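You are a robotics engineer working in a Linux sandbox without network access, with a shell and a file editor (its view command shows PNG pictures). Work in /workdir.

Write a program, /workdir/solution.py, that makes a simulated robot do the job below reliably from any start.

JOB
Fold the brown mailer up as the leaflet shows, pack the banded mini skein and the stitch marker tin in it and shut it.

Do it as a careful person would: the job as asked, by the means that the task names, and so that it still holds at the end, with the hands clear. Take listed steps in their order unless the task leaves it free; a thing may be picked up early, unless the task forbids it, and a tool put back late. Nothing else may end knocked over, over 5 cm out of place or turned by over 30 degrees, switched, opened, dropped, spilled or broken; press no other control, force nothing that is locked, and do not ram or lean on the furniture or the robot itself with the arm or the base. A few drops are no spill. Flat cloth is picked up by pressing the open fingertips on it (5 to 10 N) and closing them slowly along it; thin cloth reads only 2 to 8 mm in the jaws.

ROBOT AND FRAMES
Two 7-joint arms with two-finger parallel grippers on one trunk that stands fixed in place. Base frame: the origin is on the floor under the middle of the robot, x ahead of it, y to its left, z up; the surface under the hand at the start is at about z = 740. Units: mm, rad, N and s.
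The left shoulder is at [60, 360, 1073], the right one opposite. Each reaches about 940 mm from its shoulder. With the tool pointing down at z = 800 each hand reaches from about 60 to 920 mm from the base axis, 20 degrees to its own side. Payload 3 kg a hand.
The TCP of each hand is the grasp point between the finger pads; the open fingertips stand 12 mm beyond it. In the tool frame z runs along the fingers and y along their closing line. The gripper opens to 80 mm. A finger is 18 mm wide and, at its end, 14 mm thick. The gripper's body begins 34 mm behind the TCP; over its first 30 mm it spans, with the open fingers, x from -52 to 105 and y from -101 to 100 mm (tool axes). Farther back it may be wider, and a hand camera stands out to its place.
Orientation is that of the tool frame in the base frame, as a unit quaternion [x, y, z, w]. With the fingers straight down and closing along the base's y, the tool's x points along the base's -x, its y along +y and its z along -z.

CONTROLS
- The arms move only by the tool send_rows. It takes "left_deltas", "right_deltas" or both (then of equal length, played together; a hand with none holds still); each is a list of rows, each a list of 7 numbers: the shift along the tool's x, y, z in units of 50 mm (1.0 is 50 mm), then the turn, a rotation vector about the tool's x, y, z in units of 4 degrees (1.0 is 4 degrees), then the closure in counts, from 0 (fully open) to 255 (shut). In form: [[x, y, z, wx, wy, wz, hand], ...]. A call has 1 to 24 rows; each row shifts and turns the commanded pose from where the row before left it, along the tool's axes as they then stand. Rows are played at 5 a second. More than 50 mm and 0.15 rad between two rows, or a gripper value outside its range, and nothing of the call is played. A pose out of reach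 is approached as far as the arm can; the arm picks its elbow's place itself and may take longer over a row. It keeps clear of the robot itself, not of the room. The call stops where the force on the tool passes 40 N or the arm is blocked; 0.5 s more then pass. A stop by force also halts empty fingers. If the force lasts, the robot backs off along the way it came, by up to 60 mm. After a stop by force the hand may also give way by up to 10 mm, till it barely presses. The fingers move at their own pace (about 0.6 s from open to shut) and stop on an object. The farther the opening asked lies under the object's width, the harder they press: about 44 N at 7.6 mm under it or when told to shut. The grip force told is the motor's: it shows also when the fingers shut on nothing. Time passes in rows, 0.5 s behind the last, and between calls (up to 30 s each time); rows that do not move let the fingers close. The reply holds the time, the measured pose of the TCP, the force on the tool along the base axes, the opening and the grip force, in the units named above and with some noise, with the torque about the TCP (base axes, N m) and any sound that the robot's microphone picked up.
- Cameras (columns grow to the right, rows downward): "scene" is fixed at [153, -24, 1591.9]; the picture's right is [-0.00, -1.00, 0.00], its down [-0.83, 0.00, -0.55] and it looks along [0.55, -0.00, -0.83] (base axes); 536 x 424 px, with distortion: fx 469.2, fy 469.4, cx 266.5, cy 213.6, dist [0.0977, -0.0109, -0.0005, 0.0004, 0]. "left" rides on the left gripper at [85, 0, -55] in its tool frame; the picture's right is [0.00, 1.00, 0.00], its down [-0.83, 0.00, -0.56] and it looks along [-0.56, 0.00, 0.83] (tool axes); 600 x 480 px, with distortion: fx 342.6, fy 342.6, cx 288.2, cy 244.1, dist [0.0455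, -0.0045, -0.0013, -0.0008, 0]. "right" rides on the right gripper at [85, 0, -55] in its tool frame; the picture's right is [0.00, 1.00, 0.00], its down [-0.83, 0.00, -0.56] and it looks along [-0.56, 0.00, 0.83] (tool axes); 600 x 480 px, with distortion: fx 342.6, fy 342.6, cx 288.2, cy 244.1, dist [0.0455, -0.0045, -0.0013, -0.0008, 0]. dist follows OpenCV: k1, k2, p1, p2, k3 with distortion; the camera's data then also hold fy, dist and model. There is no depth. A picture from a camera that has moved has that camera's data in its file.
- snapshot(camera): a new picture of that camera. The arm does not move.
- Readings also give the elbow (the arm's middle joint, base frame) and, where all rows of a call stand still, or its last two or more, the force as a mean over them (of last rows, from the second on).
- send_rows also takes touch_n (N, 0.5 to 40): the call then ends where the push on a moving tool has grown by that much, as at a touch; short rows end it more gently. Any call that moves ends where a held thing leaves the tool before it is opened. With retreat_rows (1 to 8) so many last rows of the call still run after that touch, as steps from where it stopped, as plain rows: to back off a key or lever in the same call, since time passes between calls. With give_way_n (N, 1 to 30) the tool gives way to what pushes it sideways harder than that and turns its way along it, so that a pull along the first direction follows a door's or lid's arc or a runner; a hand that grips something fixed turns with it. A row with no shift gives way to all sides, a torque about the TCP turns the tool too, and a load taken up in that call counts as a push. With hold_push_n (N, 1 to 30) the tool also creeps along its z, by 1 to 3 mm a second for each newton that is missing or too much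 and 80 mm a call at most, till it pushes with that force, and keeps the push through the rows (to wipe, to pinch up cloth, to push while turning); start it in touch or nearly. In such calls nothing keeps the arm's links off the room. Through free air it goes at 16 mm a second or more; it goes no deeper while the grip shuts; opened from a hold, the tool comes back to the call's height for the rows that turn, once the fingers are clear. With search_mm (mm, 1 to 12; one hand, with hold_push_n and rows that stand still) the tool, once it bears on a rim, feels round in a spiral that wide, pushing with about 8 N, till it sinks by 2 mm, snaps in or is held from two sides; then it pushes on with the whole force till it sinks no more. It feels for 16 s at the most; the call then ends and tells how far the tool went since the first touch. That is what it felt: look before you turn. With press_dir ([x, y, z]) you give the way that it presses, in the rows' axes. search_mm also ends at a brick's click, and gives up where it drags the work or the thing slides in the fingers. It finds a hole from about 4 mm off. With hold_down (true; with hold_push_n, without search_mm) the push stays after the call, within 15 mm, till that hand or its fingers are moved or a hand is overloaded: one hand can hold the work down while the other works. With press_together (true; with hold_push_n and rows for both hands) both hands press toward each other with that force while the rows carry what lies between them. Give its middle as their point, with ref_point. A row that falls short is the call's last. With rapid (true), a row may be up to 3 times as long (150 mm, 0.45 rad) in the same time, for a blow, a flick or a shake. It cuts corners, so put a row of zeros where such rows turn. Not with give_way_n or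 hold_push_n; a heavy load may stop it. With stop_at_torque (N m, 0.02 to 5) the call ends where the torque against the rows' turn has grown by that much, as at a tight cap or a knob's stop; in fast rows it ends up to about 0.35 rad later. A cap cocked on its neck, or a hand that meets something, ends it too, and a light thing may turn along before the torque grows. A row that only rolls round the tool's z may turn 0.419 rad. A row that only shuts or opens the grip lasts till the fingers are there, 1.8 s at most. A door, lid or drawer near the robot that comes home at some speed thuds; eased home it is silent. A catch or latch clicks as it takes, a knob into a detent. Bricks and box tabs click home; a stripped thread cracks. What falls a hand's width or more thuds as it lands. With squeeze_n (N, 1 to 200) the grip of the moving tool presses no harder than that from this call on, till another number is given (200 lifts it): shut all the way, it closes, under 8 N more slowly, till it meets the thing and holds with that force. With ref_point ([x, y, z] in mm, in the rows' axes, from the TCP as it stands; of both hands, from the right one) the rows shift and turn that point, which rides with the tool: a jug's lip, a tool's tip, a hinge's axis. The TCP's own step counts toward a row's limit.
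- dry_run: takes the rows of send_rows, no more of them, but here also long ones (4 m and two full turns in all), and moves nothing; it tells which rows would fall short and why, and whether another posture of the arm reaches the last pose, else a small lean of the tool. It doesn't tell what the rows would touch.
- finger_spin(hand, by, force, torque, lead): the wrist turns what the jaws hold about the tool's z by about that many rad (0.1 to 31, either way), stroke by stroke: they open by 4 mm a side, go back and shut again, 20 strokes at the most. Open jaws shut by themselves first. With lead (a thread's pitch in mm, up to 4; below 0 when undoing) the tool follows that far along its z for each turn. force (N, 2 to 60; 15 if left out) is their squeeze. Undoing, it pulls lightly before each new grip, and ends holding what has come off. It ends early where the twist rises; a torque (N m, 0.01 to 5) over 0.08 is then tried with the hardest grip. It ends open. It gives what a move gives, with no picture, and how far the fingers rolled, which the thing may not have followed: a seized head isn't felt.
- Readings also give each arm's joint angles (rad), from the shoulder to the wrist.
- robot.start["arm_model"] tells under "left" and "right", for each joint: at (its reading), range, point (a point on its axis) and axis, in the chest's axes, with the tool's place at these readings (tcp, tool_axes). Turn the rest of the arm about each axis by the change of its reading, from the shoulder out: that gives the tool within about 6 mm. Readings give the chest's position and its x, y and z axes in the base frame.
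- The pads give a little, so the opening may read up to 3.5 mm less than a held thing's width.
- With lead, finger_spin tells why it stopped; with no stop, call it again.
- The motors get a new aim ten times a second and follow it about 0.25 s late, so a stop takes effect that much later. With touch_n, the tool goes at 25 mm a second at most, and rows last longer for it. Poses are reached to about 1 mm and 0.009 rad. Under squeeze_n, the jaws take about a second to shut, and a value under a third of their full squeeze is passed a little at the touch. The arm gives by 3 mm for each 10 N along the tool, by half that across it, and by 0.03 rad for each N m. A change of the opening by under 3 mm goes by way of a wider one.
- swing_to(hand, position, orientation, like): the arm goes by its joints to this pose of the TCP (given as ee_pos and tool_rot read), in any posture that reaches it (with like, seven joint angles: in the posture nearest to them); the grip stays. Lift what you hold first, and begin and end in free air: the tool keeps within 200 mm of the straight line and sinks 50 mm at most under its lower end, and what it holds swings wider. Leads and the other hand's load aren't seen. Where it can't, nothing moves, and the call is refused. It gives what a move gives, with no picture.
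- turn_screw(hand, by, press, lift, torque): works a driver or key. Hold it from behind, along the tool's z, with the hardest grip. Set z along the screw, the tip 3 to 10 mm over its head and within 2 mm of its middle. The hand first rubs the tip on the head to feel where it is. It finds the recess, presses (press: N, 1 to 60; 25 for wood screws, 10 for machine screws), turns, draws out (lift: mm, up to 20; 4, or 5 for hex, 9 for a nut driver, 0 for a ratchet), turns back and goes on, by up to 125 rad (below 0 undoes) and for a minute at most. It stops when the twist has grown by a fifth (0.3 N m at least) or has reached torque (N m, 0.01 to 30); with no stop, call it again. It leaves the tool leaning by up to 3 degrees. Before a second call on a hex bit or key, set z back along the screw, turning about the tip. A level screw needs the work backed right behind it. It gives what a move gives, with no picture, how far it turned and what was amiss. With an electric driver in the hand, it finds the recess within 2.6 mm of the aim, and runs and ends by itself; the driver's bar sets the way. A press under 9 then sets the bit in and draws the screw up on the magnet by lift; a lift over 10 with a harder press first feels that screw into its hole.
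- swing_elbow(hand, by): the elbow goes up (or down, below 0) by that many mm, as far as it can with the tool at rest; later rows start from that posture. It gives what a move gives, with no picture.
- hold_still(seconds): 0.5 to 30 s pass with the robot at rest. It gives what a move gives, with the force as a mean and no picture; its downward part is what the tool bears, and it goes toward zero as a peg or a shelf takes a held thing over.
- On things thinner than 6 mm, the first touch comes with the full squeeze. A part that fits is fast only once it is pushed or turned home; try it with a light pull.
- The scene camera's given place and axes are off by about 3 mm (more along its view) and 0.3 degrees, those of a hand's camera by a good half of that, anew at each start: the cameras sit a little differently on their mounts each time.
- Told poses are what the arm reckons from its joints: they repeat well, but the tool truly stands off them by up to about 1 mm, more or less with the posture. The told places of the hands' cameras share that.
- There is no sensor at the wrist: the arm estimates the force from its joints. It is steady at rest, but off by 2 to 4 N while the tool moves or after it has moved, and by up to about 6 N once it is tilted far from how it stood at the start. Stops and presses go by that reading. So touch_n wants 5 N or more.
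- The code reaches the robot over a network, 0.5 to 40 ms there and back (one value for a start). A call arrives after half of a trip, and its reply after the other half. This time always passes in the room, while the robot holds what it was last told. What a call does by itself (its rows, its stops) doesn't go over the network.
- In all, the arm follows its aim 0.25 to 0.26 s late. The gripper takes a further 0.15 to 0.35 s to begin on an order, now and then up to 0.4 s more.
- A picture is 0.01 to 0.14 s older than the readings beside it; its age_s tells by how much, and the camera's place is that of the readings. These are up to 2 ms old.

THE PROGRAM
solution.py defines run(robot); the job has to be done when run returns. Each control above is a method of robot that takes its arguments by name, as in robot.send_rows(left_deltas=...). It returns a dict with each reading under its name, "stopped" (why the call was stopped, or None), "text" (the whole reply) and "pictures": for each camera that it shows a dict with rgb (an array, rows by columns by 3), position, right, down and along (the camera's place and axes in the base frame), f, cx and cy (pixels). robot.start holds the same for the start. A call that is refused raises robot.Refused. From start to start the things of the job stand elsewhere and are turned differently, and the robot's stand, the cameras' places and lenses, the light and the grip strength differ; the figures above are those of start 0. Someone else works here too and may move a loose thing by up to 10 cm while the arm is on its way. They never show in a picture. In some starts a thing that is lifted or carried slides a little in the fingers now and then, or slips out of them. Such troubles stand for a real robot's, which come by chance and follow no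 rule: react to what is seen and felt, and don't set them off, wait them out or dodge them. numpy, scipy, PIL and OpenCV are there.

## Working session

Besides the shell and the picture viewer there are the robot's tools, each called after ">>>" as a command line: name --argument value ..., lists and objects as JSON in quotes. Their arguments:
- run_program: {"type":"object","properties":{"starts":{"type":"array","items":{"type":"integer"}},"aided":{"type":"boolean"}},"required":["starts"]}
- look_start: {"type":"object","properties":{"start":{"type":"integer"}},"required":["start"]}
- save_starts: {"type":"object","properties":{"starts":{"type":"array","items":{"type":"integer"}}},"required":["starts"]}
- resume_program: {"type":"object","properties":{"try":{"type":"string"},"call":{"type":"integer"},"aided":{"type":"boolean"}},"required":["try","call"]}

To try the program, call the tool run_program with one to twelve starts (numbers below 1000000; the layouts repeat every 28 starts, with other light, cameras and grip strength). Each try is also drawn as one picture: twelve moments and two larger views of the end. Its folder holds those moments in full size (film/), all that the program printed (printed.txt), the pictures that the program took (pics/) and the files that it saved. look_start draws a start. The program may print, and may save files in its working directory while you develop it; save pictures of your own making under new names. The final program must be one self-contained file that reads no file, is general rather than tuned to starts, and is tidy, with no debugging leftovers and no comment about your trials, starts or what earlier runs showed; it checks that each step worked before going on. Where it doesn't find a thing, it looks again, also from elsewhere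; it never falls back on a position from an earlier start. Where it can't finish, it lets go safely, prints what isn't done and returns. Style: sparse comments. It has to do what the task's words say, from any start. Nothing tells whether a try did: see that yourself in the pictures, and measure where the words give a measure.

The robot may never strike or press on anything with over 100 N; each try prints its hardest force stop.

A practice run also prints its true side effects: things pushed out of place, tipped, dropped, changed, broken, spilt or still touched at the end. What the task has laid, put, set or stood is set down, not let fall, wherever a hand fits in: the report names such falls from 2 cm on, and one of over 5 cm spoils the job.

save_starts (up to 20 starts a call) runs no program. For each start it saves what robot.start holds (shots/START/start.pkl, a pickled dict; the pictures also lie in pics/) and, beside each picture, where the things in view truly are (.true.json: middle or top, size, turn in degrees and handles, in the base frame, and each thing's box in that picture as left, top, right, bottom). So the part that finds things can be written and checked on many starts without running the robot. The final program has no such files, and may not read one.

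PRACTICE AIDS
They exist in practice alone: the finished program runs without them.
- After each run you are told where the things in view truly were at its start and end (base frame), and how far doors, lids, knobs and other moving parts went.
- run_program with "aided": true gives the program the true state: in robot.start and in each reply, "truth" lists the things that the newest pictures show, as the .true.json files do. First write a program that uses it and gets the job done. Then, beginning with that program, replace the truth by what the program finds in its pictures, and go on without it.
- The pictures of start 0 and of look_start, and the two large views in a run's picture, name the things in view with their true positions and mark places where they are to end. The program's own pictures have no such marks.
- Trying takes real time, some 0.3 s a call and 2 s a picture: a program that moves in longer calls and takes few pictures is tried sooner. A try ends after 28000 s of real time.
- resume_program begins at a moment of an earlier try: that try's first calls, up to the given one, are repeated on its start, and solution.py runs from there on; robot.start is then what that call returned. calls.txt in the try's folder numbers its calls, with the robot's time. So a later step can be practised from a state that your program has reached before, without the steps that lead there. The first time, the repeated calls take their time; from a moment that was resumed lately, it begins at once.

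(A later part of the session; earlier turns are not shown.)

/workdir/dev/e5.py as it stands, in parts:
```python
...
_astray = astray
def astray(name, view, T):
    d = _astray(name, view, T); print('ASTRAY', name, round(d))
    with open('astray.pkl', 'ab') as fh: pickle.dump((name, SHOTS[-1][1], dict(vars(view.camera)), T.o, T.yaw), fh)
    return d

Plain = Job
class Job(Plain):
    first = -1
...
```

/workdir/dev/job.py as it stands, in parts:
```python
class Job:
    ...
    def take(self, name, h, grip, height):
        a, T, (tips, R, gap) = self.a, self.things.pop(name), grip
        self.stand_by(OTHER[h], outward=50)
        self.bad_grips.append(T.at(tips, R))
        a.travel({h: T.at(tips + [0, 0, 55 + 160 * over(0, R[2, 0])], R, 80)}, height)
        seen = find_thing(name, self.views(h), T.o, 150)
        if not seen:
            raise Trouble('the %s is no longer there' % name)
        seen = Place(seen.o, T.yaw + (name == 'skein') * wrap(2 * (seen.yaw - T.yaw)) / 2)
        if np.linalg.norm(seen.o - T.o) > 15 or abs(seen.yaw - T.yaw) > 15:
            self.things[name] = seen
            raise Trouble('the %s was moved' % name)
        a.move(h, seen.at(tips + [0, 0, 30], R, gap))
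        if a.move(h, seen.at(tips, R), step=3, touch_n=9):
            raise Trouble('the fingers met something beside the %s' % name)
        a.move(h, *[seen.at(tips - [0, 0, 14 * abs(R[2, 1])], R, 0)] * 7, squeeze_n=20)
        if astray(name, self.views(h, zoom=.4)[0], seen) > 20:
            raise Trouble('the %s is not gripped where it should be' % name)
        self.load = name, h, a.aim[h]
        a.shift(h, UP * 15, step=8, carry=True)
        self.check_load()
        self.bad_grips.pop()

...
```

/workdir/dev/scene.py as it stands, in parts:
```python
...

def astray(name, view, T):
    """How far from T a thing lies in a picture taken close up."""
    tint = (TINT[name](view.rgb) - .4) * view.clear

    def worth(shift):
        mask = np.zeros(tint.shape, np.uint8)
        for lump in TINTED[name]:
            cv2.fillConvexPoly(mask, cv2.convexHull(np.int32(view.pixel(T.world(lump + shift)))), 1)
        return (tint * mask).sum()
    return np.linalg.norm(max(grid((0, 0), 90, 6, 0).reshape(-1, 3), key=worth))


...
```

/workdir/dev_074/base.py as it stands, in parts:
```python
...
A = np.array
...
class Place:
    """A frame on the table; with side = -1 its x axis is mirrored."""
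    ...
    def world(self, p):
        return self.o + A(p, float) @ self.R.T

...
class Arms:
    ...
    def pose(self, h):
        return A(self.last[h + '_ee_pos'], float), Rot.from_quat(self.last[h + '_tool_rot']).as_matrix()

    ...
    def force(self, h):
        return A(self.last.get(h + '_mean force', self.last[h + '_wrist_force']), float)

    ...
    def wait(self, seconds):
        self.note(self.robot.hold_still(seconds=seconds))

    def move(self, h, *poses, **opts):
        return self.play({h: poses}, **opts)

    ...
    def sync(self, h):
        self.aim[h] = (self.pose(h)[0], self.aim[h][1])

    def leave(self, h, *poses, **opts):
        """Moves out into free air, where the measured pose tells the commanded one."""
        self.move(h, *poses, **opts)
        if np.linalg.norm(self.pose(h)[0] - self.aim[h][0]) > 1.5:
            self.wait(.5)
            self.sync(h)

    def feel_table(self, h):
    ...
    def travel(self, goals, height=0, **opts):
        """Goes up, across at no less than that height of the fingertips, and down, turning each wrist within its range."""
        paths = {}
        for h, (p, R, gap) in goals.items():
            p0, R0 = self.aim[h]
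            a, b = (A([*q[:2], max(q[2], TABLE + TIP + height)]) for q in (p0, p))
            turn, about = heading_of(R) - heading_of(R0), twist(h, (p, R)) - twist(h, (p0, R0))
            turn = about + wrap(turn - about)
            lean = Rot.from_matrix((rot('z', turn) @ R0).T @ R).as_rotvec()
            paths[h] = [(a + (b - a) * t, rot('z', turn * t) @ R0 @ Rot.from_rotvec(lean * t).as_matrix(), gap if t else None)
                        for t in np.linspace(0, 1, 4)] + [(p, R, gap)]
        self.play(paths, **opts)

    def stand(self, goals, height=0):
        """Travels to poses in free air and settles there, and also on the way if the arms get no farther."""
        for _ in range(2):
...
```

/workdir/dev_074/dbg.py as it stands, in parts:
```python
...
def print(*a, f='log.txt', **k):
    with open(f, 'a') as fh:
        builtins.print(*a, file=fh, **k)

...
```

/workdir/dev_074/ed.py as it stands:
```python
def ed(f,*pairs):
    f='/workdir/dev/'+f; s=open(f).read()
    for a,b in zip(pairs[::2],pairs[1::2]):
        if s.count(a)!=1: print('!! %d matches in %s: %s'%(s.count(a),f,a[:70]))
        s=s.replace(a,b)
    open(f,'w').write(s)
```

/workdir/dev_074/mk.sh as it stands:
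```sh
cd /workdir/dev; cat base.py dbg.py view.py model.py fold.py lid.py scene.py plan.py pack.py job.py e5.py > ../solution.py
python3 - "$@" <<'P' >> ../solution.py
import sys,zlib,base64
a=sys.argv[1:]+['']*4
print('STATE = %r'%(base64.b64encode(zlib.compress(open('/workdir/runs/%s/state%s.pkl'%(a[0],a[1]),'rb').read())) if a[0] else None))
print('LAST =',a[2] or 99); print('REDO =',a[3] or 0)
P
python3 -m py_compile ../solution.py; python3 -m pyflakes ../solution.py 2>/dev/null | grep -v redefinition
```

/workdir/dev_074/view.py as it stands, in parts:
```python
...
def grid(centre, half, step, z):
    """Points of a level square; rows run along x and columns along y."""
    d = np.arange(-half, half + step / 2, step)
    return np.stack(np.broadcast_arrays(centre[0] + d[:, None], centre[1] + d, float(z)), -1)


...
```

```bash
cd /workdir/dev; python3 - <<'E'
from ed import ed
ed('scene.py', '''def astray(name, view, T):
    """How far from T a thing lies in a picture taken close up."""
''', '''def astray(name, view, T, tips, R):
    """How far from T a thing lies along the pads that grip it."""
''', "    return np.linalg.norm(max(grid((0, 0), 90, 6, 0).reshape(-1, 3), key=worth))",
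"""    along = A([1, 0, 0]) if name == 'skein' else R[:, 0]
    return np.linalg.norm(max((tips * [1, 1, 0] + d * along for d in range(-57, 58, 3)), key=worth))""")
ed('job.py', "zoom=.4)[0], seen) > 20:", "zoom=.4)[0], seen, tips, R) > (20 if name == 'skein' else 10):")
ed('e5.py', "def astray(name, view, T):\n    d = _astray(name, view, T)", "def astray(name, view, T, *g):\n    d = _astray(name, view, T, *g)", "T.o, T.yaw), fh)", "T.o, T.yaw, g), fh)",
"Plain = Job\n", '''_play = Arms.play
def play(self, paths, *a, **k):
    r = _play(self, paths, *a, **k)
    for h in paths:
        (p, R), (q, Q) = self.pose(h), self.aim[h]
        d, w = np.linalg.norm(p - q), np.degrees(Rot.from_matrix(R.T @ Q).magnitude())
        if (d > 2 or w > 1) and np.linalg.norm(self.force(h)) < 7: print('DRIFT', h[0], p - q, '%.1f F%.0f' % (w, np.linalg.norm(self.force(h))))
    return r
Arms.play = play

Plain = Job
''')
ed('ast.py_', "name,s,c,o,yaw=", "name,s,c,o,yaw,g=", "astray(name,v,T);", "astray(name,v,T,*g);", ",[round(astray(name,v,Place(T.world([x,0,0]),yaw))) for x in (-72,-40,-25,25,40,72)],'%.1fs'%t", ",end='; '")
ed('base.py', '''    def leave(self, h, *poses, **opts):
        """Moves out into free air, where the measured pose tells the commanded one."""
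        self.move(h, *poses, **opts)
        if np.linalg.norm(self.pose(h)[0] - self.aim[h][0]) > 1.5:
            self.wait(.5)
            self.sync(h)
''', '''    def true_up(self, *hands):
        """In free air the measured pose tells the commanded one, which changes unsaid where the arm falls a little short."""
        if any(np.linalg.norm(self.pose(h)[0] - self.aim[h][0]) > 1.5 for h in hands):
            self.wait(.5)
            for h in hands:
                self.sync(h)

    def leave(self, h, *poses, **opts):
        self.move(h, *poses, **opts)
        self.true_up(h)
''', '''        self.play(paths, **opts)

    def stand''', '''        self.play(paths, **opts)
        self.true_up(*goals)

    def stand''')
E
sh mk.sh; python3 -c "
import random; random.seed(2); print([l+28*random.randint(100,30000) for l in (26,9,14,22,4,5,6,8,10,11,12,13,16,17,18,20,21,23,25,1)])"
```

```text
[794722, 781797, 54698, 86850, 80672, 334073, 769362, 157928, 678058, 745035, 617272, 786197, 285532, 233621, 558758, 197504, 559545, 35583, 536057, 627845]
```

>>> run_program --starts '[126056,236851,794722,781797,54698,86850,80672,334073]' --aided true

```text
start 126056: the program ran to its end; ended at 767 s after 377 calls; force stops 0; side effects: banded mini skein was let fall 3 cm into its place; picture: runs/078_start126056/film.png
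truly, at the start (base frame, mm): brown mailer middle [579.0, -8.0, 741.0], turned -148.0 degrees; banded mini skein middle [851.0, 205.0, 752.0], turned 93.0 degrees; brown mailer inside top [581.0, -12.0, 743.0], turned -148.0 degrees; stitch marker tin middle [481.0, -245.0, 749.0], turned -168.0 degrees; brown mailer right back ear middle [528.0, -142.0, 741.0], turned to 0.0 degrees (shut 90.0, open 0.0); brown mailer right lid wing middle [581.0, -212.0, 741.0], turned to 0.0 degrees (shut 90.0, open 0.0); brown mailer right inner wall middle [410.0, -115.0, 741.0], turned to 0.0 degrees (shut 90.0, open 0.0); brown mailer right wall top middle [440.0, -96.0, 741.0], turned to 0.0 degrees (shut 90.0, open 0.0); brown mailer left front ear middle [629.0, 125.0, 741.0], turned to -0.0 degrees (shut 90.0, open 0.0); brown mailer right outer wall middle [471.0, -76.0, 741.0], turned to -0.0 degrees (shut 90.0, open 0.0); brown mailer front wall middle [532.0, 65.0, 741.0], turned to 0.0 degrees (shut 90.0, open 0.0); brown mailer lid middle [671.0, -155.0, 741.0], turned to -0.0 degrees (shut 90.0, open 0.0); brown mailer back wall middle [626.0, -83.0, 741.0], turned to -0.0 degrees (shut 90.0, open 0.0); brown mailer left outer wall middle [686.0, 59.0, 741.0], turned to -0.0 degrees (shut 90.0, open 0.0); brown mailer left wall top middle [718.0, 79.0, 741.0], turned to 0.0 degrees (shut 90.0, open 0.0); brown mailer right front ear middle [437.0, 4.0, 741.0], turned to -0.0 degrees (shut 90.0, open 0.0)
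truly, at the end (base frame, mm): brown mailer right wall top middle [482.0, -201.0, 808.0], turned to 90.5 degrees (shut 90.0, open 0.0); brown mailer left wall top middle [519.0, -24.0, 809.0], turned to 89.7 degrees (shut 90.0, open 0.0); brown mailer right lid wing middle [486.0, -192.0, 782.0], turned to 93.5 degrees (shut 90.0, open 0.0); brown mailer right outer wall middle [481.0, -204.0, 775.0], turned to 89.6 degrees (shut 90.0, open 0.0); brown mailer right inner wall middle [483.0, -197.0, 775.0], turned to 88.9 degrees (shut 90.0, open 0.0); brown mailer left lid wing middle [519.0, -34.0, 782.0], turned to 93.1 degrees (shut 90.0, open 0.0); brown mailer left outer wall middle [520.0, -21.0, 775.0], turned to 89.6 degrees (shut 90.0, open 0.0); brown mailer left inner wall middle [518.0, -28.0, 776.0], turned to 89.7 degrees (shut 90.0, open 0.0); brown mailer lid middle [502.0, -113.0, 807.0], turned to 91.8 degrees (shut 90.0, open 0.0); brown mailer front wall middle [447.0, -101.0, 775.0], turned to 89.7 degrees (shut 90.0, open 0.0); brown mailer tuck flap middle [451.0, -102.0, 774.0], turned to 87.7 degrees (shut 90.0, open 0.0); brown mailer back wall middle [553.0, -124.0, 775.0], turned to 90.3 degrees (shut 90.0, open 0.0)
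truly, parts that move: brown mailer right back ear turns from 90 (shut) to 0 (open) degrees: 0 at the start, -0.9 to 140.9 on the way, 89.5 at the end; brown mailer right lid wing turns from 90 (shut) to 0 (open) degrees: 0 at the start, -0.5 to 157.2 on the way, 93.5 at the end; brown mailer right inner wall turns from 90 (shut) to 0 (open) degrees: 0 at the start, 0 to 111.8 on the way, 88.9 at the end; brown mailer right wall top turns from 90 (shut) to 0 (open) degrees: 0 at the start, -4.1 to 98.2 on the way, 90.5 at the end; brown mailer left front ear turns from 90 (shut) to 0 (open) degrees: -0 at the start, -40.9 to 159.4 on the way, 89.5 at the end; brown mailer right outer wall turns from 90 (shut) to 0 (open) degrees: -0 at the start, -0 to 90.7 on the way, 89.6 at the end; brown mailer front wall turns from 90 (shut) to 0 (open) degrees: 0 at the start, 0 to 151.4 on the way, 89.7 at the end; brown mailer lid turns from 90 (shut) to 0 (open) degrees: -0 at the start, -16.7 to 91.8 on the way, 91.8 at the end
The mailer is folded, packed and shut.

start 236851: the program ran to its end; ended at 730 s after 359 calls; force stops 0; side effects: banded mini skein was let fall 3 cm into its place; picture: runs/078_start236851/film.png
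truly, at the start (base frame, mm): brown mailer middle [535.0, -109.0, 741.0], turned -112.0 degrees; banded mini skein middle [793.0, 150.0, 752.0], turned 133.0 degrees; brown mailer inside top [539.0, -111.0, 743.0], turned -112.0 degrees; stitch marker tin middle [324.0, -184.0, 749.0], turned -124.0 degrees; brown mailer right back ear middle [573.0, -247.0, 741.0], turned to 0.0 degrees (shut 90.0, open 0.0); brown mailer right wall top middle [475.0, -261.0, 741.0], turned to 0.0 degrees (shut 90.0, open 0.0); brown mailer right inner wall middle [461.0, -295.0, 741.0], turned to 0.0 degrees (shut 90.0, open 0.0); brown mailer right outer wall middle [488.0, -227.0, 741.0], turned to -0.0 degrees (shut 90.0, open 0.0); brown mailer right lid wing middle [657.0, -272.0, 741.0], turned to 0.0 degrees (shut 90.0, open 0.0); brown mailer left inner wall middle [609.0, 77.0, 741.0], turned to 0.0 degrees (shut 90.0, open 0.0); brown mailer left wall top middle [596.0, 43.0, 741.0], turned to 0.0 degrees (shut 90.0, open 0.0); brown mailer left front ear middle [497.0, 29.0, 741.0], turned to -0.0 degrees (shut 90.0, open 0.0); brown mailer left outer wall middle [582.0, 9.0, 741.0], turned to -0.0 degrees (shut 90.0, open 0.0); brown mailer back wall middle [617.0, -141.0, 741.0], turned to -0.0 degrees (shut 90.0, open 0.0); brown mailer lid middle [696.0, -173.0, 741.0], turned to -0.0 degrees (shut 90.0, open 0.0); brown mailer left back ear middle [657.0, -35.0, 741.0], turned to 0.0 degrees (shut 90.0, open 0.0)
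truly, at the end (base frame, mm): brown mailer right wall top middle [475.0, -241.0, 809.0], turned to 89.0 degrees (shut 90.0, open 0.0); brown mailer left wall top middle [513.0, -65.0, 809.0], turned to 89.9 degrees (shut 90.0, open 0.0); brown mailer right lid wing middle [480.0, -233.0, 782.0], turned to 92.9 degrees (shut 90.0, open 0.0); brown mailer right outer wall middle [474.0, -245.0, 775.0], turned to 89.6 degrees (shut 90.0, open 0.0); brown mailer right inner wall middle [476.0, -238.0, 776.0], turned to 90.4 degrees (shut 90.0, open 0.0); brown mailer left lid wing middle [514.0, -75.0, 782.0], turned to 92.7 degrees (shut 90.0, open 0.0); brown mailer left outer wall middle [514.0, -62.0, 775.0], turned to 89.6 degrees (shut 90.0, open 0.0); brown mailer left inner wall middle [512.0, -69.0, 776.0], turned to 89.5 degrees (shut 90.0, open 0.0); brown mailer lid middle [496.0, -154.0, 806.0], turned to 92.8 degrees (shut 90.0, open 0.0); brown mailer front wall middle [441.0, -142.0, 775.0], turned to 89.8 degrees (shut 90.0, open 0.0); brown mailer tuck flap middle [445.0, -143.0, 774.0], turned to 86.7 degrees (shut 90.0, open 0.0); brown mailer back wall middle [547.0, -165.0, 775.0], turned to 89.6 degrees (shut 90.0, open 0.0)
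truly, parts that move: brown mailer right back ear turns from 90 (shut) to 0 (open) degrees: 0 at the start, -0.9 to 138.7 on the way, 89.5 at the end; brown mailer right wall top turns from 90 (shut) to 0 (open) degrees: 0 at the start, -4 to 90.4 on the way, 89 at the end; brown mailer right inner wall turns from 90 (shut) to 0 (open) degrees: 0 at the start, 0 to 131.5 on the way, 90.4 at the end; brown mailer right outer wall turns from 90 (shut) to 0 (open) degrees: -0 at the start, -0 to 90.5 on the way, 89.6 at the end; brown mailer right lid wing turns from 90 (shut) to 0 (open) degrees: 0 at the start, -1.4 to 158.6 on the way, 92.9 at the end; brown mailer left inner wall turns from 90 (shut) to 0 (open) degrees: 0 at the start, -0.8 to 109.8 on the way, 89.5 at the end; brown mailer left wall top turns from 90 (shut) to 0 (open) degrees: 0 at the start, -2.8 to 97.9 on the way, 89.9 at the end; brown mailer left front ear turns from 90 (shut) to 0 (open) degrees: -0 at the start, -38.6 to 157.6 on the way, 89.5 at the end
The mailer is folded, packed and shut.

start 794722: the program ran to its end; ended at 820 s after 402 calls; force stops 0; side effects: banded mini skein was let fall 3 cm into its place; picture: runs/078_start794722/film.png
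truly, at the start (base frame, mm): brown mailer middle [510.0, -36.0, 741.0], turned -33.0 degrees; banded mini skein middle [556.0, 306.0, 752.0], turned 177.0 degrees; brown mailer inside top [512.0, -33.0, 743.0], turned -33.0 degrees; stitch marker tin middle [433.0, -315.0, 749.0], turned -133.0 degrees; brown mailer left lid wing middle [515.0, 167.0, 741.0], turned to 0.0 degrees (shut 90.0, open 0.0); brown mailer left back ear middle [461.0, 98.0, 741.0], turned to 0.0 degrees (shut 90.0, open 0.0); brown mailer lid middle [604.0, 109.0, 741.0], turned to -0.0 degrees (shut 90.0, open 0.0); brown mailer tuck flap middle [649.0, 178.0, 741.0], turned to -0.0 degrees (shut 90.0, open 0.0); brown mailer right front ear middle [559.0, -171.0, 741.0], turned to -0.0 degrees (shut 90.0, open 0.0); brown mailer back wall middle [558.0, 37.0, 741.0], turned to -0.0 degrees (shut 90.0, open 0.0); brown mailer right inner wall middle [678.0, -145.0, 741.0], turned to 0.0 degrees (shut 90.0, open 0.0); brown mailer left outer wall middle [403.0, 33.0, 741.0], turned to -0.0 degrees (shut 90.0, open 0.0); brown mailer left wall top middle [373.0, 53.0, 741.0], turned to 0.0 degrees (shut 90.0, open 0.0); brown mailer right wall top middle [648.0, -125.0, 741.0], turned to 0.0 degrees (shut 90.0, open 0.0); brown mailer left inner wall middle [342.0, 72.0, 741.0], turned to 0.0 degrees (shut 90.0, open 0.0); brown mailer right outer wall middle [617.0, -105.0, 741.0], turned to -0.0 degrees (shut 90.0, open 0.0)
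truly, at the end (base frame, mm): brown mailer right wall top middle [477.0, -242.0, 809.0], turned to 89.3 degrees (shut 90.0, open 0.0); brown mailer left wall top middle [507.0, -64.0, 809.0], turned to 89.1 degrees (shut 90.0, open 0.0); brown mailer right lid wing middle [482.0, -233.0, 782.0], turned to 92.1 degrees (shut 90.0, open 0.0); brown mailer right outer wall middle [476.0, -245.0, 775.0], turned to 89.6 degrees (shut 90.0, open 0.0); brown mailer right inner wall middle [477.0, -238.0, 776.0], turned to 90.1 degrees (shut 90.0, open 0.0); brown mailer left lid wing middle [510.0, -73.0, 782.0], turned to 89.8 degrees (shut 90.0, open 0.0); brown mailer left outer wall middle [508.0, -61.0, 775.0], turned to 89.6 degrees (shut 90.0, open 0.0); brown mailer left inner wall middle [507.0, -68.0, 776.0], turned to 90.3 degrees (shut 90.0, open 0.0); brown mailer lid middle [495.0, -153.0, 807.0], turned to 93.2 degrees (shut 90.0, open 0.0); brown mailer tuck flap middle [443.0, -144.0, 775.0], turned to 86.2 degrees (shut 90.0, open 0.0); brown mailer front wall middle [439.0, -144.0, 775.0], turned to 89.8 degrees (shut 90.0, open 0.0); brown mailer back wall middle [546.0, -162.0, 775.0], turned to 88.6 degrees (shut 90.0, open 0.0)
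truly, parts that move: brown mailer left lid wing turns from 90 (shut) to 0 (open) degrees: 0 at the start, 0 to 172 on the way, 89.8 at the end; brown mailer left back ear turns from 90 (shut) to 0 (open) degrees: 0 at the start, 0 to 141.3 on the way, 89.5 at the end; brown mailer lid turns from 90 (shut) to 0 (open) degrees: -0 at the start, -14.9 to 93.3 on the way, 93.2 at the end; brown mailer tuck flap turns from 90 (shut) to 0 (open) degrees: -0 at the start, -10 to 116 on the way, 86.2 at the end; brown mailer right front ear turns from 90 (shut) to 0 (open) degrees: -0 at the start, -44.3 to 156.6 on the way, 89.5 at the end; brown mailer back wall turns from 90 (shut) to 0 (open) degrees: -0 at the start, -0.1 to 134.1 on the way, 88.6 at the end; brown mailer right inner wall turns from 90 (shut) to 0 (open) degrees: 0 at the start, 0 to 132.6 on the way, 90.1 at the end; brown mailer left outer wall turns from 90 (shut) to 0 (open) degrees: -0 at the start, -0 to 90.5 on the way, 89.6 at the end
The mailer is folded, packed and shut.

start 781797: the program ran to its end; ended at 834 s after 396 calls; force stops 1, the hardest at 40 N; side effects: none; picture: runs/078_start781797/film.png
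truly, at the start (base frame, mm): brown mailer middle [480.0, 45.0, 741.0], turned 37.0 degrees; banded mini skein middle [624.0, 271.0, 752.0], turned 9.0 degrees; brown mailer inside top [477.0, 48.0, 743.0], turned 37.0 degrees; stitch marker tin middle [420.0, -287.0, 749.0], turned -57.0 degrees; brown mailer right inner wall middle [639.0, 166.0, 741.0], turned to 0.0 degrees (shut 90.0, open 0.0); brown mailer right back ear middle [518.0, 182.0, 741.0], turned to 0.0 degrees (shut 90.0, open 0.0); brown mailer right wall top middle [610.0, 144.0, 741.0], turned to 0.0 degrees (shut 90.0, open 0.0); brown mailer right lid wing middle [459.0, 247.0, 741.0], turned to 0.0 degrees (shut 90.0, open 0.0); brown mailer right outer wall middle [581.0, 122.0, 741.0], turned to -0.0 degrees (shut 90.0, open 0.0); mailer leaflet middle [861.0, -66.0, 873.0], turned -105.0 degrees; brown mailer left front ear middle [442.0, -93.0, 741.0], turned to -0.0 degrees (shut 90.0, open 0.0); brown mailer front wall middle [533.0, -24.0, 741.0], turned to 0.0 degrees (shut 90.0, open 0.0); brown mailer right front ear middle [623.0, 46.0, 741.0], turned to -0.0 degrees (shut 90.0, open 0.0); folded toddler t-shirt middle [705.0, 511.0, 770.0], turned -89.0 degrees; brown mailer back wall middle [427.0, 115.0, 741.0], turned to -0.0 degrees (shut 90.0, open 0.0); brown mailer lid middle [374.0, 183.0, 741.0], turned to -0.0 degrees (shut 90.0, open 0.0)
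truly, at the end (base frame, mm): brown mailer right wall top middle [479.0, -201.0, 809.0], turned to 89.8 degrees (shut 90.0, open 0.0); brown mailer left wall top middle [514.0, -24.0, 809.0], turned to 89.5 degrees (shut 90.0, open 0.0); brown mailer right lid wing middle [483.0, -193.0, 782.0], turned to 92.2 degrees (shut 90.0, open 0.0); brown mailer right outer wall middle [478.0, -205.0, 775.0], turned to 89.6 degrees (shut 90.0, open 0.0); brown mailer right inner wall middle [480.0, -198.0, 776.0], turned to 89.6 degrees (shut 90.0, open 0.0); brown mailer left lid wing middle [514.0, -34.0, 782.0], turned to 92.4 degrees (shut 90.0, open 0.0); brown mailer left outer wall middle [514.0, -21.0, 775.0], turned to 89.6 degrees (shut 90.0, open 0.0); brown mailer left inner wall middle [513.0, -28.0, 776.0], turned to 89.9 degrees (shut 90.0, open 0.0); brown mailer lid middle [497.0, -113.0, 807.0], turned to 91.7 degrees (shut 90.0, open 0.0); brown mailer front wall middle [443.0, -102.0, 775.0], turned to 89.6 degrees (shut 90.0, open 0.0); brown mailer tuck flap middle [446.0, -103.0, 775.0], turned to 87.9 degrees (shut 90.0, open 0.0); brown mailer back wall middle [549.0, -123.0, 775.0], turned to 90.3 degrees (shut 90.0, open 0.0)
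truly, parts that move: brown mailer right inner wall turns from 90 (shut) to 0 (open) degrees: 0 at the start, 0 to 109.6 on the way, 89.6 at the end; brown mailer right back ear turns from 90 (shut) to 0 (open) degrees: 0 at the start, 0 to 138.8 on the way, 89.5 at the end; brown mailer right wall top turns from 90 (shut) to 0 (open) degrees: 0 at the start, -3.9 to 91.2 on the way, 89.8 at the end; brown mailer right lid wing turns from 90 (shut) to 0 (open) degrees: 0 at the start, -1.1 to 157.7 on the way, 92.2 at the end; brown mailer right outer wall turns from 90 (shut) to 0 (open) degrees: -0 at the start, -0.1 to 90.7 on the way, 89.6 at the end; brown mailer left front ear turns from 90 (shut) to 0 (open) degrees: -0 at the start, -42.5 to 159.5 on the way, 89.5 at the end; brown mailer front wall turns from 90 (shut) to 0 (open) degrees: 0 at the start, -0.6 to 151.9 on the way, 89.6 at the end; brown mailer right front ear turns from 90 (shut) to 0 (open) degrees: -0 at the start, -42.5 to 158.9 on the way, 89.5 at the end
The mailer is folded, packed and shut.

start 54698: the program ran to its end; ended at 769 s after 377 calls; force stops 1, the hardest at 40 N; side effects: none; picture: runs/078_start54698/film.png
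truly, at the start (base frame, mm): brown mailer middle [610.0, -8.0, 741.0], turned -137.0 degrees; banded mini skein middle [751.0, 282.0, 752.0], turned -16.0 degrees; brown mailer inside top [613.0, -11.0, 743.0], turned -137.0 degrees; stitch marker tin middle [561.0, -300.0, 749.0], turned -149.0 degrees; brown mailer right lid wing middle [650.0, -208.0, 741.0], turned to 0.0 degrees (shut 90.0, open 0.0); brown mailer left front ear middle [635.0, 132.0, 741.0], turned to -0.0 degrees (shut 90.0, open 0.0); brown mailer right back ear middle [585.0, -149.0, 741.0], turned to 0.0 degrees (shut 90.0, open 0.0); brown mailer front wall middle [551.0, 56.0, 741.0], turned to 0.0 degrees (shut 90.0, open 0.0); brown mailer lid middle [728.0, -135.0, 741.0], turned to -0.0 degrees (shut 90.0, open 0.0); brown mailer tuck flap middle [784.0, -195.0, 741.0], turned to -0.0 degrees (shut 90.0, open 0.0); brown mailer back wall middle [670.0, -72.0, 741.0], turned to -0.0 degrees (shut 90.0, open 0.0); brown mailer left outer wall middle [703.0, 78.0, 741.0], turned to -0.0 degrees (shut 90.0, open 0.0); brown mailer left wall top middle [730.0, 103.0, 741.0], turned to 0.0 degrees (shut 90.0, open 0.0); brown mailer left inner wall middle [757.0, 128.0, 741.0], turned to 0.0 degrees (shut 90.0, open 0.0); brown mailer right wall top middle [490.0, -120.0, 741.0], turned to -0.0 degrees (shut 90.0, open 0.0); brown mailer right outer wall middle [517.0, -95.0, 741.0], turned to -0.0 degrees (shut 90.0, open 0.0)
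truly, at the end (base frame, mm): brown mailer middle [517.0, -113.0, 741.0], turned -101.0 degrees; brown mailer right wall top middle [500.0, -202.0, 809.0], turned to 88.4 degrees (shut 90.0, open 0.0); brown mailer left wall top middle [534.0, -25.0, 809.0], turned to 88.3 degrees (shut 90.0, open 0.0); brown mailer right lid wing middle [504.0, -193.0, 782.0], turned to 92.1 degrees (shut 90.0, open 0.0); brown mailer right outer wall middle [499.0, -205.0, 775.0], turned to 89.6 degrees (shut 90.0, open 0.0); brown mailer right inner wall middle [500.0, -198.0, 776.0], turned to 91.0 degrees (shut 90.0, open 0.0); brown mailer left lid wing middle [535.0, -34.0, 782.0], turned to 92.7 degrees (shut 90.0, open 0.0); brown mailer left outer wall middle [535.0, -21.0, 775.0], turned to 89.6 degrees (shut 90.0, open 0.0); brown mailer left inner wall middle [533.0, -28.0, 776.0], turned to 91.1 degrees (shut 90.0, open 0.0); brown mailer lid middle [519.0, -114.0, 807.0], turned to 92.3 degrees (shut 90.0, open 0.0); brown mailer tuck flap middle [467.0, -103.0, 775.0], turned to 87.2 degrees (shut 90.0, open 0.0); brown mailer front wall middle [464.0, -103.0, 775.0], turned to 89.8 degrees (shut 90.0, open 0.0); brown mailer back wall middle [570.0, -124.0, 775.0], turned to 89.4 degrees (shut 90.0, open 0.0)
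truly, parts that move: brown mailer right lid wing turns from 90 (shut) to 0 (open) degrees: 0 at the start, -0.5 to 161.7 on the way, 92.1 at the end; brown mailer left front ear turns from 90 (shut) to 0 (open) degrees: -0 at the start, -29.9 to 158.9 on the way, 89.5 at the end; brown mailer right back ear turns from 90 (shut) to 0 (open) degrees: 0 at the start, -2 to 139.7 on the way, 89.5 at the end; brown mailer front wall turns from 90 (shut) to 0 (open) degrees: 0 at the start, 0 to 148.9 on the way, 89.8 at the end; brown mailer lid turns from 90 (shut) to 0 (open) degrees: -0 at the start, -17.9 to 92.3 on the way, 92.3 at the end; brown mailer tuck flap turns from 90 (shut) to 0 (open) degrees: -0 at the start, -10.6 to 115.4 on the way, 87.2 at the end; brown mailer back wall turns from 90 (shut) to 0 (open) degrees: -0 at the start, -0.1 to 136 on the way, 89.4 at the end; brown mailer left outer wall turns from 90 (shut) to 0 (open) degrees: -0 at the start, -0 to 90.5 on the way, 89.6 at the end
The mailer is folded, packed and shut.

start 86850: the program ran to its end; ended at 756 s after 360 calls; force stops 0; side effects: none; picture: runs/078_start86850/film.png
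truly, at the start (base frame, mm): brown mailer middle [532.0, 29.0, 741.0], turned -29.0 degrees; banded mini skein middle [449.0, 349.0, 752.0], turned 85.0 degrees; brown mailer inside top [534.0, 33.0, 743.0], turned -29.0 degrees; stitch marker tin middle [475.0, -300.0, 749.0], turned 66.0 degrees; brown mailer left lid wing middle [521.0, 233.0, 741.0], turned to 0.0 degrees (shut 90.0, open 0.0); brown mailer lid middle [615.0, 182.0, 741.0], turned to -0.0 degrees (shut 90.0, open 0.0); brown mailer tuck flap middle [655.0, 254.0, 741.0], turned to -0.0 degrees (shut 90.0, open 0.0); brown mailer left back ear middle [473.0, 160.0, 741.0], turned to 0.0 degrees (shut 90.0, open 0.0); brown mailer back wall middle [574.0, 106.0, 741.0], turned to -0.0 degrees (shut 90.0, open 0.0); brown mailer right front ear middle [590.0, -101.0, 741.0], turned to -0.0 degrees (shut 90.0, open 0.0); brown mailer right lid wing middle [709.0, 130.0, 741.0], turned to 0.0 degrees (shut 90.0, open 0.0); brown mailer left outer wall middle [420.0, 90.0, 741.0], turned to -0.0 degrees (shut 90.0, open 0.0); brown mailer left wall top middle [388.0, 108.0, 741.0], turned to -0.0 degrees (shut 90.0, open 0.0); brown mailer right inner wall middle [707.0, -67.0, 741.0], turned to 0.0 degrees (shut 90.0, open 0.0); brown mailer left inner wall middle [356.0, 126.0, 741.0], turned to 0.0 degrees (shut 90.0, open 0.0); brown mailer right wall top middle [675.0, -49.0, 741.0], turned to 0.0 degrees (shut 90.0, open 0.0)
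truly, at the end (base frame, mm): brown mailer right wall top middle [484.0, -202.0, 809.0], turned to 89.9 degrees (shut 90.0, open 0.0); brown mailer left wall top middle [519.0, -25.0, 809.0], turned to 89.6 degrees (shut 90.0, open 0.0); brown mailer right lid wing middle [488.0, -194.0, 782.0], turned to 92.7 degrees (shut 90.0, open 0.0); brown mailer right outer wall middle [483.0, -206.0, 775.0], turned to 89.6 degrees (shut 90.0, open 0.0); brown mailer right inner wall middle [484.0, -199.0, 776.0], turned to 89.5 degrees (shut 90.0, open 0.0); brown mailer left lid wing middle [519.0, -35.0, 782.0], turned to 92.9 degrees (shut 90.0, open 0.0); brown mailer left outer wall middle [519.0, -22.0, 775.0], turned to 89.6 degrees (shut 90.0, open 0.0); brown mailer left inner wall middle [518.0, -29.0, 776.0], turned to 89.8 degrees (shut 90.0, open 0.0); brown mailer lid middle [502.0, -114.0, 806.0], turned to 91.9 degrees (shut 90.0, open 0.0); brown mailer front wall middle [448.0, -103.0, 775.0], turned to 89.9 degrees (shut 90.0, open 0.0); brown mailer tuck flap middle [451.0, -104.0, 774.0], turned to 87.6 degrees (shut 90.0, open 0.0); brown mailer back wall middle [554.0, -124.0, 775.0], turned to 90.2 degrees (shut 90.0, open 0.0)
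truly, parts that move: brown mailer left lid wing turns from 90 (shut) to 0 (open) degrees: 0 at the start, 0 to 158.5 on the way, 92.9 at the end; brown mailer lid turns from 90 (shut) to 0 (open) degrees: -0 at the start, -16.4 to 91.9 on the way, 91.9 at the end; brown mailer tuck flap turns from 90 (shut) to 0 (open) degrees: -0 at the start, -10.3 to 116.1 on the way, 87.6 at the end; brown mailer left back ear turns from 90 (shut) to 0 (open) degrees: 0 at the start, -0.6 to 139 on the way, 89.5 at the end; brown mailer back wall turns from 90 (shut) to 0 (open) degrees: -0 at the start, -0 to 134.7 on the way, 90.2 at the end; brown mailer right front ear turns from 90 (shut) to 0 (open) degrees: -0 at the start, -35.9 to 158.2 on the way, 89.5 at the end; brown mailer right lid wing turns from 90 (shut) to 0 (open) degrees: 0 at the start, -0.8 to 158.2 on the way, 92.7 at the end; brown mailer left outer wall turns from 90 (shut) to 0 (open) degrees: -0 at the start, -0 to 90.5 on the way, 89.6 at the end
The mailer is folded, packed and shut.

start 80672: the program ran to its end; ended at 829 s after 419 calls; force stops 0; side effects: none; picture: runs/078_start80672/film.png
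truly, at the start (base frame, mm): brown mailer middle [440.0, 86.0, 741.0], turned -94.0 degrees; banded mini skein middle [376.0, 385.0, 752.0], turned -9.0 degrees; brown mailer inside top [444.0, 86.0, 743.0], turned -94.0 degrees; stitch marker tin middle [503.0, -252.0, 749.0], turned 150.0 degrees; brown mailer left inner wall middle [454.0, 286.0, 741.0], turned to 0.0 degrees (shut 90.0, open 0.0); brown mailer left wall top middle [451.0, 250.0, 741.0], turned to 0.0 degrees (shut 90.0, open 0.0); brown mailer right wall top middle [429.0, -77.0, 741.0], turned to 0.0 degrees (shut 90.0, open 0.0); brown mailer left outer wall middle [449.0, 213.0, 741.0], turned to -0.0 degrees (shut 90.0, open 0.0); brown mailer right outer wall middle [431.0, -41.0, 741.0], turned to -0.0 degrees (shut 90.0, open 0.0); brown mailer right inner wall middle [426.0, -113.0, 741.0], turned to 0.0 degrees (shut 90.0, open 0.0); brown mailer left back ear middle [534.0, 194.0, 741.0], turned to 0.0 degrees (shut 90.0, open 0.0); brown mailer right front ear middle [346.0, -22.0, 741.0], turned to -0.0 degrees (shut 90.0, open 0.0); pink toddler t-shirt middle [430.0, 572.0, 762.0], its own corners (two of the hem, then the upper outer ends) [[486.0, 618.0, 756.0], [483.0, 586.0, 741.0], [427.0, 601.0, 741.0], [484.0, 469.0, 741.0]], the middle of its top edge [396.0, 556.0, 744.0], 23% lying open; brown mailer right back ear middle [518.0, -33.0, 741.0], turned to 0.0 degrees (shut 90.0, open 0.0); brown mailer left front ear middle [362.0, 206.0, 741.0], turned to -0.0 degrees (shut 90.0, open 0.0); folded toddler t-shirt middle [655.0, 561.0, 770.0], turned -89.0 degrees
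truly, at the end (base frame, mm): brown mailer left wall top middle [480.0, 198.0, 809.0], turned to 89.5 degrees (shut 90.0, open 0.0); brown mailer right wall top middle [514.0, 21.0, 809.0], turned to 87.8 degrees (shut 90.0, open 0.0); brown mailer left lid wing middle [485.0, 189.0, 782.0], turned to 93.6 degrees (shut 90.0, open 0.0); brown mailer left outer wall middle [480.0, 201.0, 775.0], turned to 89.6 degrees (shut 90.0, open 0.0); brown mailer left inner wall middle [481.0, 194.0, 776.0], turned to 89.9 degrees (shut 90.0, open 0.0); brown mailer right lid wing middle [516.0, 30.0, 782.0], turned to 91.3 degrees (shut 90.0, open 0.0); brown mailer right outer wall middle [515.0, 18.0, 775.0], turned to 89.6 degrees (shut 90.0, open 0.0); brown mailer right inner wall middle [514.0, 25.0, 776.0], turned to 91.6 degrees (shut 90.0, open 0.0); brown mailer lid middle [500.0, 110.0, 807.0], turned to 92.3 degrees (shut 90.0, open 0.0); brown mailer tuck flap middle [448.0, 100.0, 775.0], turned to 87.2 degrees (shut 90.0, open 0.0); brown mailer front wall middle [444.0, 99.0, 775.0], turned to 90.0 degrees (shut 90.0, open 0.0); brown mailer back wall middle [551.0, 120.0, 775.0], turned to 89.4 degrees (shut 90.0, open 0.0); pink toddler t-shirt middle [430.0, 572.0, 762.0], its own corners (two of the hem, then the upper outer ends) [[486.0, 618.0, 756.0], [483.0, 586.0, 741.0], [427.0, 601.0, 741.0], [484.0, 469.0, 741.0]], the middle of its top edge [396.0, 556.0, 744.0], 23% lying open; folded toddler t-shirt middle [655.0, 561.0, 770.0], turned -89.0 degrees; mailer leaflet middle [848.0, 40.0, 873.0], turned -90.0 degrees
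truly, parts that move: brown mailer left inner wall turns from 90 (shut) to 0 (open) degrees: 0 at the start, 0 to 130.7 on the way, 89.9 at the end; brown mailer left wall top turns from 90 (shut) to 0 (open) degrees: 0 at the start, -4.1 to 91.1 on the way, 89.5 at the end; brown mailer right wall top turns from 90 (shut) to 0 (open) degrees: 0 at the start, -2 to 89.7 on the way, 87.8 at the end; brown mailer left outer wall turns from 90 (shut) to 0 (open) degrees: -0 at the start, -0 to 90.5 on the way, 89.6 at the end; brown mailer right outer wall turns from 90 (shut) to 0 (open) degrees: -0 at the start, -0.1 to 90.5 on the way, 89.6 at the end; brown mailer right inner wall turns from 90 (shut) to 0 (open) degrees: 0 at the start, 0 to 125.4 on the way, 91.6 at the end; brown mailer left back ear turns from 90 (shut) to 0 (open) degrees: 0 at the start, 0 to 140.6 on the way, 89.5 at the end; brown mailer right front ear turns from 90 (shut) to 0 (open) degrees: -0 at the start, -41.5 to 157.8 on the way, 89.5 at the end
Hitch: the tin is not in the fingers
The mailer is folded, packed and shut.

start 334073: the program ran to its end; ended at 832 s after 400 calls; force stops 1, the hardest at 40 N; side effects: banded mini skein was let fall 3 cm into its place; picture: runs/078_start334073/film.png
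truly, at the start (base frame, mm): brown mailer middle [569.0, -4.0, 741.0], turned -112.0 degrees; banded mini skein middle [791.0, 233.0, 752.0], turned 112.0 degrees; brown mailer inside top [573.0, -6.0, 743.0], turned -112.0 degrees; stitch marker tin middle [374.0, -194.0, 749.0], turned -20.0 degrees; brown mailer left inner wall middle [644.0, 181.0, 741.0], turned to 0.0 degrees (shut 90.0, open 0.0); brown mailer left wall top middle [630.0, 148.0, 741.0], turned to 0.0 degrees (shut 90.0, open 0.0); brown mailer left front ear middle [532.0, 133.0, 741.0], turned to -0.0 degrees (shut 90.0, open 0.0); brown mailer left outer wall middle [616.0, 114.0, 741.0], turned to -0.0 degrees (shut 90.0, open 0.0); brown mailer right lid wing middle [690.0, -168.0, 741.0], turned to 0.0 degrees (shut 90.0, open 0.0); brown mailer right back ear middle [607.0, -142.0, 741.0], turned to 0.0 degrees (shut 90.0, open 0.0); mailer leaflet middle [862.0, -367.0, 873.0], turned -135.0 degrees; brown mailer left back ear middle [691.0, 69.0, 741.0], turned to 0.0 degrees (shut 90.0, open 0.0); brown mailer lid middle [730.0, -69.0, 741.0], turned to -0.0 degrees (shut 90.0, open 0.0); brown mailer right wall top middle [508.0, -156.0, 741.0], turned to 0.0 degrees (shut 90.0, open 0.0); brown mailer right outer wall middle [522.0, -122.0, 741.0], turned to -0.0 degrees (shut 90.0, open 0.0); brown mailer right inner wall middle [494.0, -190.0, 741.0], turned to 0.0 degrees (shut 90.0, open 0.0)
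truly, at the end (base frame, mm): brown mailer right wall top middle [479.0, -242.0, 809.0], turned to 89.8 degrees (shut 90.0, open 0.0); brown mailer left wall top middle [513.0, -65.0, 809.0], turned to 88.7 degrees (shut 90.0, open 0.0); brown mailer right lid wing middle [484.0, -233.0, 782.0], turned to 93.1 degrees (shut 90.0, open 0.0); brown mailer right outer wall middle [478.0, -245.0, 775.0], turned to 89.6 degrees (shut 90.0, open 0.0); brown mailer right inner wall middle [480.0, -238.0, 776.0], turned to 89.6 degrees (shut 90.0, open 0.0); brown mailer left lid wing middle [514.0, -75.0, 782.0], turned to 92.4 degrees (shut 90.0, open 0.0); brown mailer left outer wall middle [514.0, -62.0, 775.0], turned to 89.6 degrees (shut 90.0, open 0.0); brown mailer left inner wall middle [512.0, -69.0, 776.0], turned to 90.7 degrees (shut 90.0, open 0.0); brown mailer lid middle [498.0, -154.0, 807.0], turned to 92.1 degrees (shut 90.0, open 0.0); brown mailer tuck flap middle [446.0, -144.0, 775.0], turned to 87.4 degrees (shut 90.0, open 0.0); brown mailer front wall middle [443.0, -143.0, 775.0], turned to 89.6 degrees (shut 90.0, open 0.0); brown mailer back wall middle [549.0, -164.0, 775.0], turned to 89.5 degrees (shut 90.0, open 0.0)
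truly, parts that move: brown mailer left inner wall turns from 90 (shut) to 0 (open) degrees: 0 at the start, 0 to 130.9 on the way, 90.7 at the end; brown mailer left wall top turns from 90 (shut) to 0 (open) degrees: 0 at the start, -4.2 to 90 on the way, 88.7 at the end; brown mailer left front ear turns from 90 (shut) to 0 (open) degrees: -0 at the start, -41.2 to 161.6 on the way, 89.5 at the end; brown mailer left outer wall turns from 90 (shut) to 0 (open) degrees: -0 at the start, -0 to 90.5 on the way, 89.6 at the end; brown mailer right lid wing turns from 90 (shut) to 0 (open) degrees: 0 at the start, -0.9 to 158.9 on the way, 93.1 at the end; brown mailer right back ear turns from 90 (shut) to 0 (open) degrees: 0 at the start, 0 to 141.3 on the way, 89.5 at the end; brown mailer left back ear turns from 90 (shut) to 0 (open) degrees: 0 at the start, 0 to 140.7 on the way, 89.5 at the end; brown mailer lid turns from 90 (shut) to 0 (open) degrees: -0 at the start, -14.4 to 92.1 on the way, 92.1 at the end
Hitch: stopped in row 4 (right hand): the force on the tool passed its limit at 40 N (the readings are from after the stop); the commanded pose is now
The mailer is folded, packed and shut.
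```

```bash
cd /workdir; ls; ls dev; wc -l dev/*.py; ls -d tries/* 2>/dev/null | tail -12; cat dev/mk.sh
```

```text
__pycache__
dev
dev_070
dev_074
pics
runs
shots
solution.py
start0
t0.py
t1.py
ast.py_
base.py
dbg.py
e1.py
e2.py
e3.py
e4.py
e5.py
e6.py
e_side.py
ed.py
ed1.py
ed2.py
env.py
feas.pkl
feasA.pkl
feasB.pkl
fin.py
fold.py
geo.py
job.py
joints.py
k1.py
k2.py
k3.py
k4.py
k5.py
kin.py
lay.py
lg.sh
lid.py
lidlog.sh
log.sh
logs.sh
lt.py
maps.py
mk.sh
model.py
mont.py
pack.py
pk.py
pk2.py
pk3.py
pk4.py
pk5.py
pk6.py
pk7.py
plan.py
scene.py
sk.py
sk2.py
sk3.py
sk4.py
t_plan.py
t_rec.py
t_tab.py
tab.py
tk.py
view.py
vis0.py
   267 dev/base.py
    63 dev/dbg.py
    17 dev/e1.py
    12 dev/e2.py
    11 dev/e3.py
    41 dev/e4.py
    76 dev/e5.py
    11 dev/e6.py
    13 dev/e_side.py
     6 dev/ed.py
     5 dev/ed1.py
    14 dev/ed2.py
    47 dev/env.py
    12 dev/fin.py
   233 dev/fold.py
    11 dev/geo.py
   340 dev/job.py
     8 dev/joints.py
    23 dev/k1.py
    38 dev/k2.py
    18 dev/k3.py
    18 dev/k4.py
     9 dev/k5.py
    98 dev/kin.py
     6 dev/lay.py
   112 dev/lid.py
    11 dev/lt.py
    17 dev/maps.py
   172 dev/model.py
    10 dev/mont.py
    82 dev/pack.py
    39 dev/pk.py
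    40 dev/pk2.py
    42 dev/pk3.py
    14 dev/pk4.py
    13 dev/pk5.py
    15 dev/pk6.py
    20 dev/pk7.py
    96 dev/plan.py
   121 dev/scene.py
    12 dev/sk.py
    13 dev/sk2.py
    17 dev/sk3.py
     9 dev/sk4.py
    20 dev/t_plan.py
     5 dev/t_rec.py
    13 dev/t_tab.py
    14 dev/tab.py
    12 dev/tk.py
    98 dev/view.py
    10 dev/vis0.py
  2424 total
cd /workdir/dev; cat base.py dbg.py view.py model.py fold.py lid.py scene.py plan.py pack.py job.py e5.py > ../solution.py
python3 - "$@" <<'P' >> ../solution.py
import sys,zlib,base64
a=sys.argv[1:]+['']*4
print('STATE = %r'%(base64.b64encode(zlib.compress(open('/workdir/runs/%s/state%s.pkl'%(a[0],a[1]),'rb').read())) if a[0] else None))
print('LAST =',a[2] or 99); print('REDO =',a[3] or 0)
P
python3 -m py_compile ../solution.py; python3 -m pyflakes ../solution.py 2>/dev/null | grep -v redefinition
```

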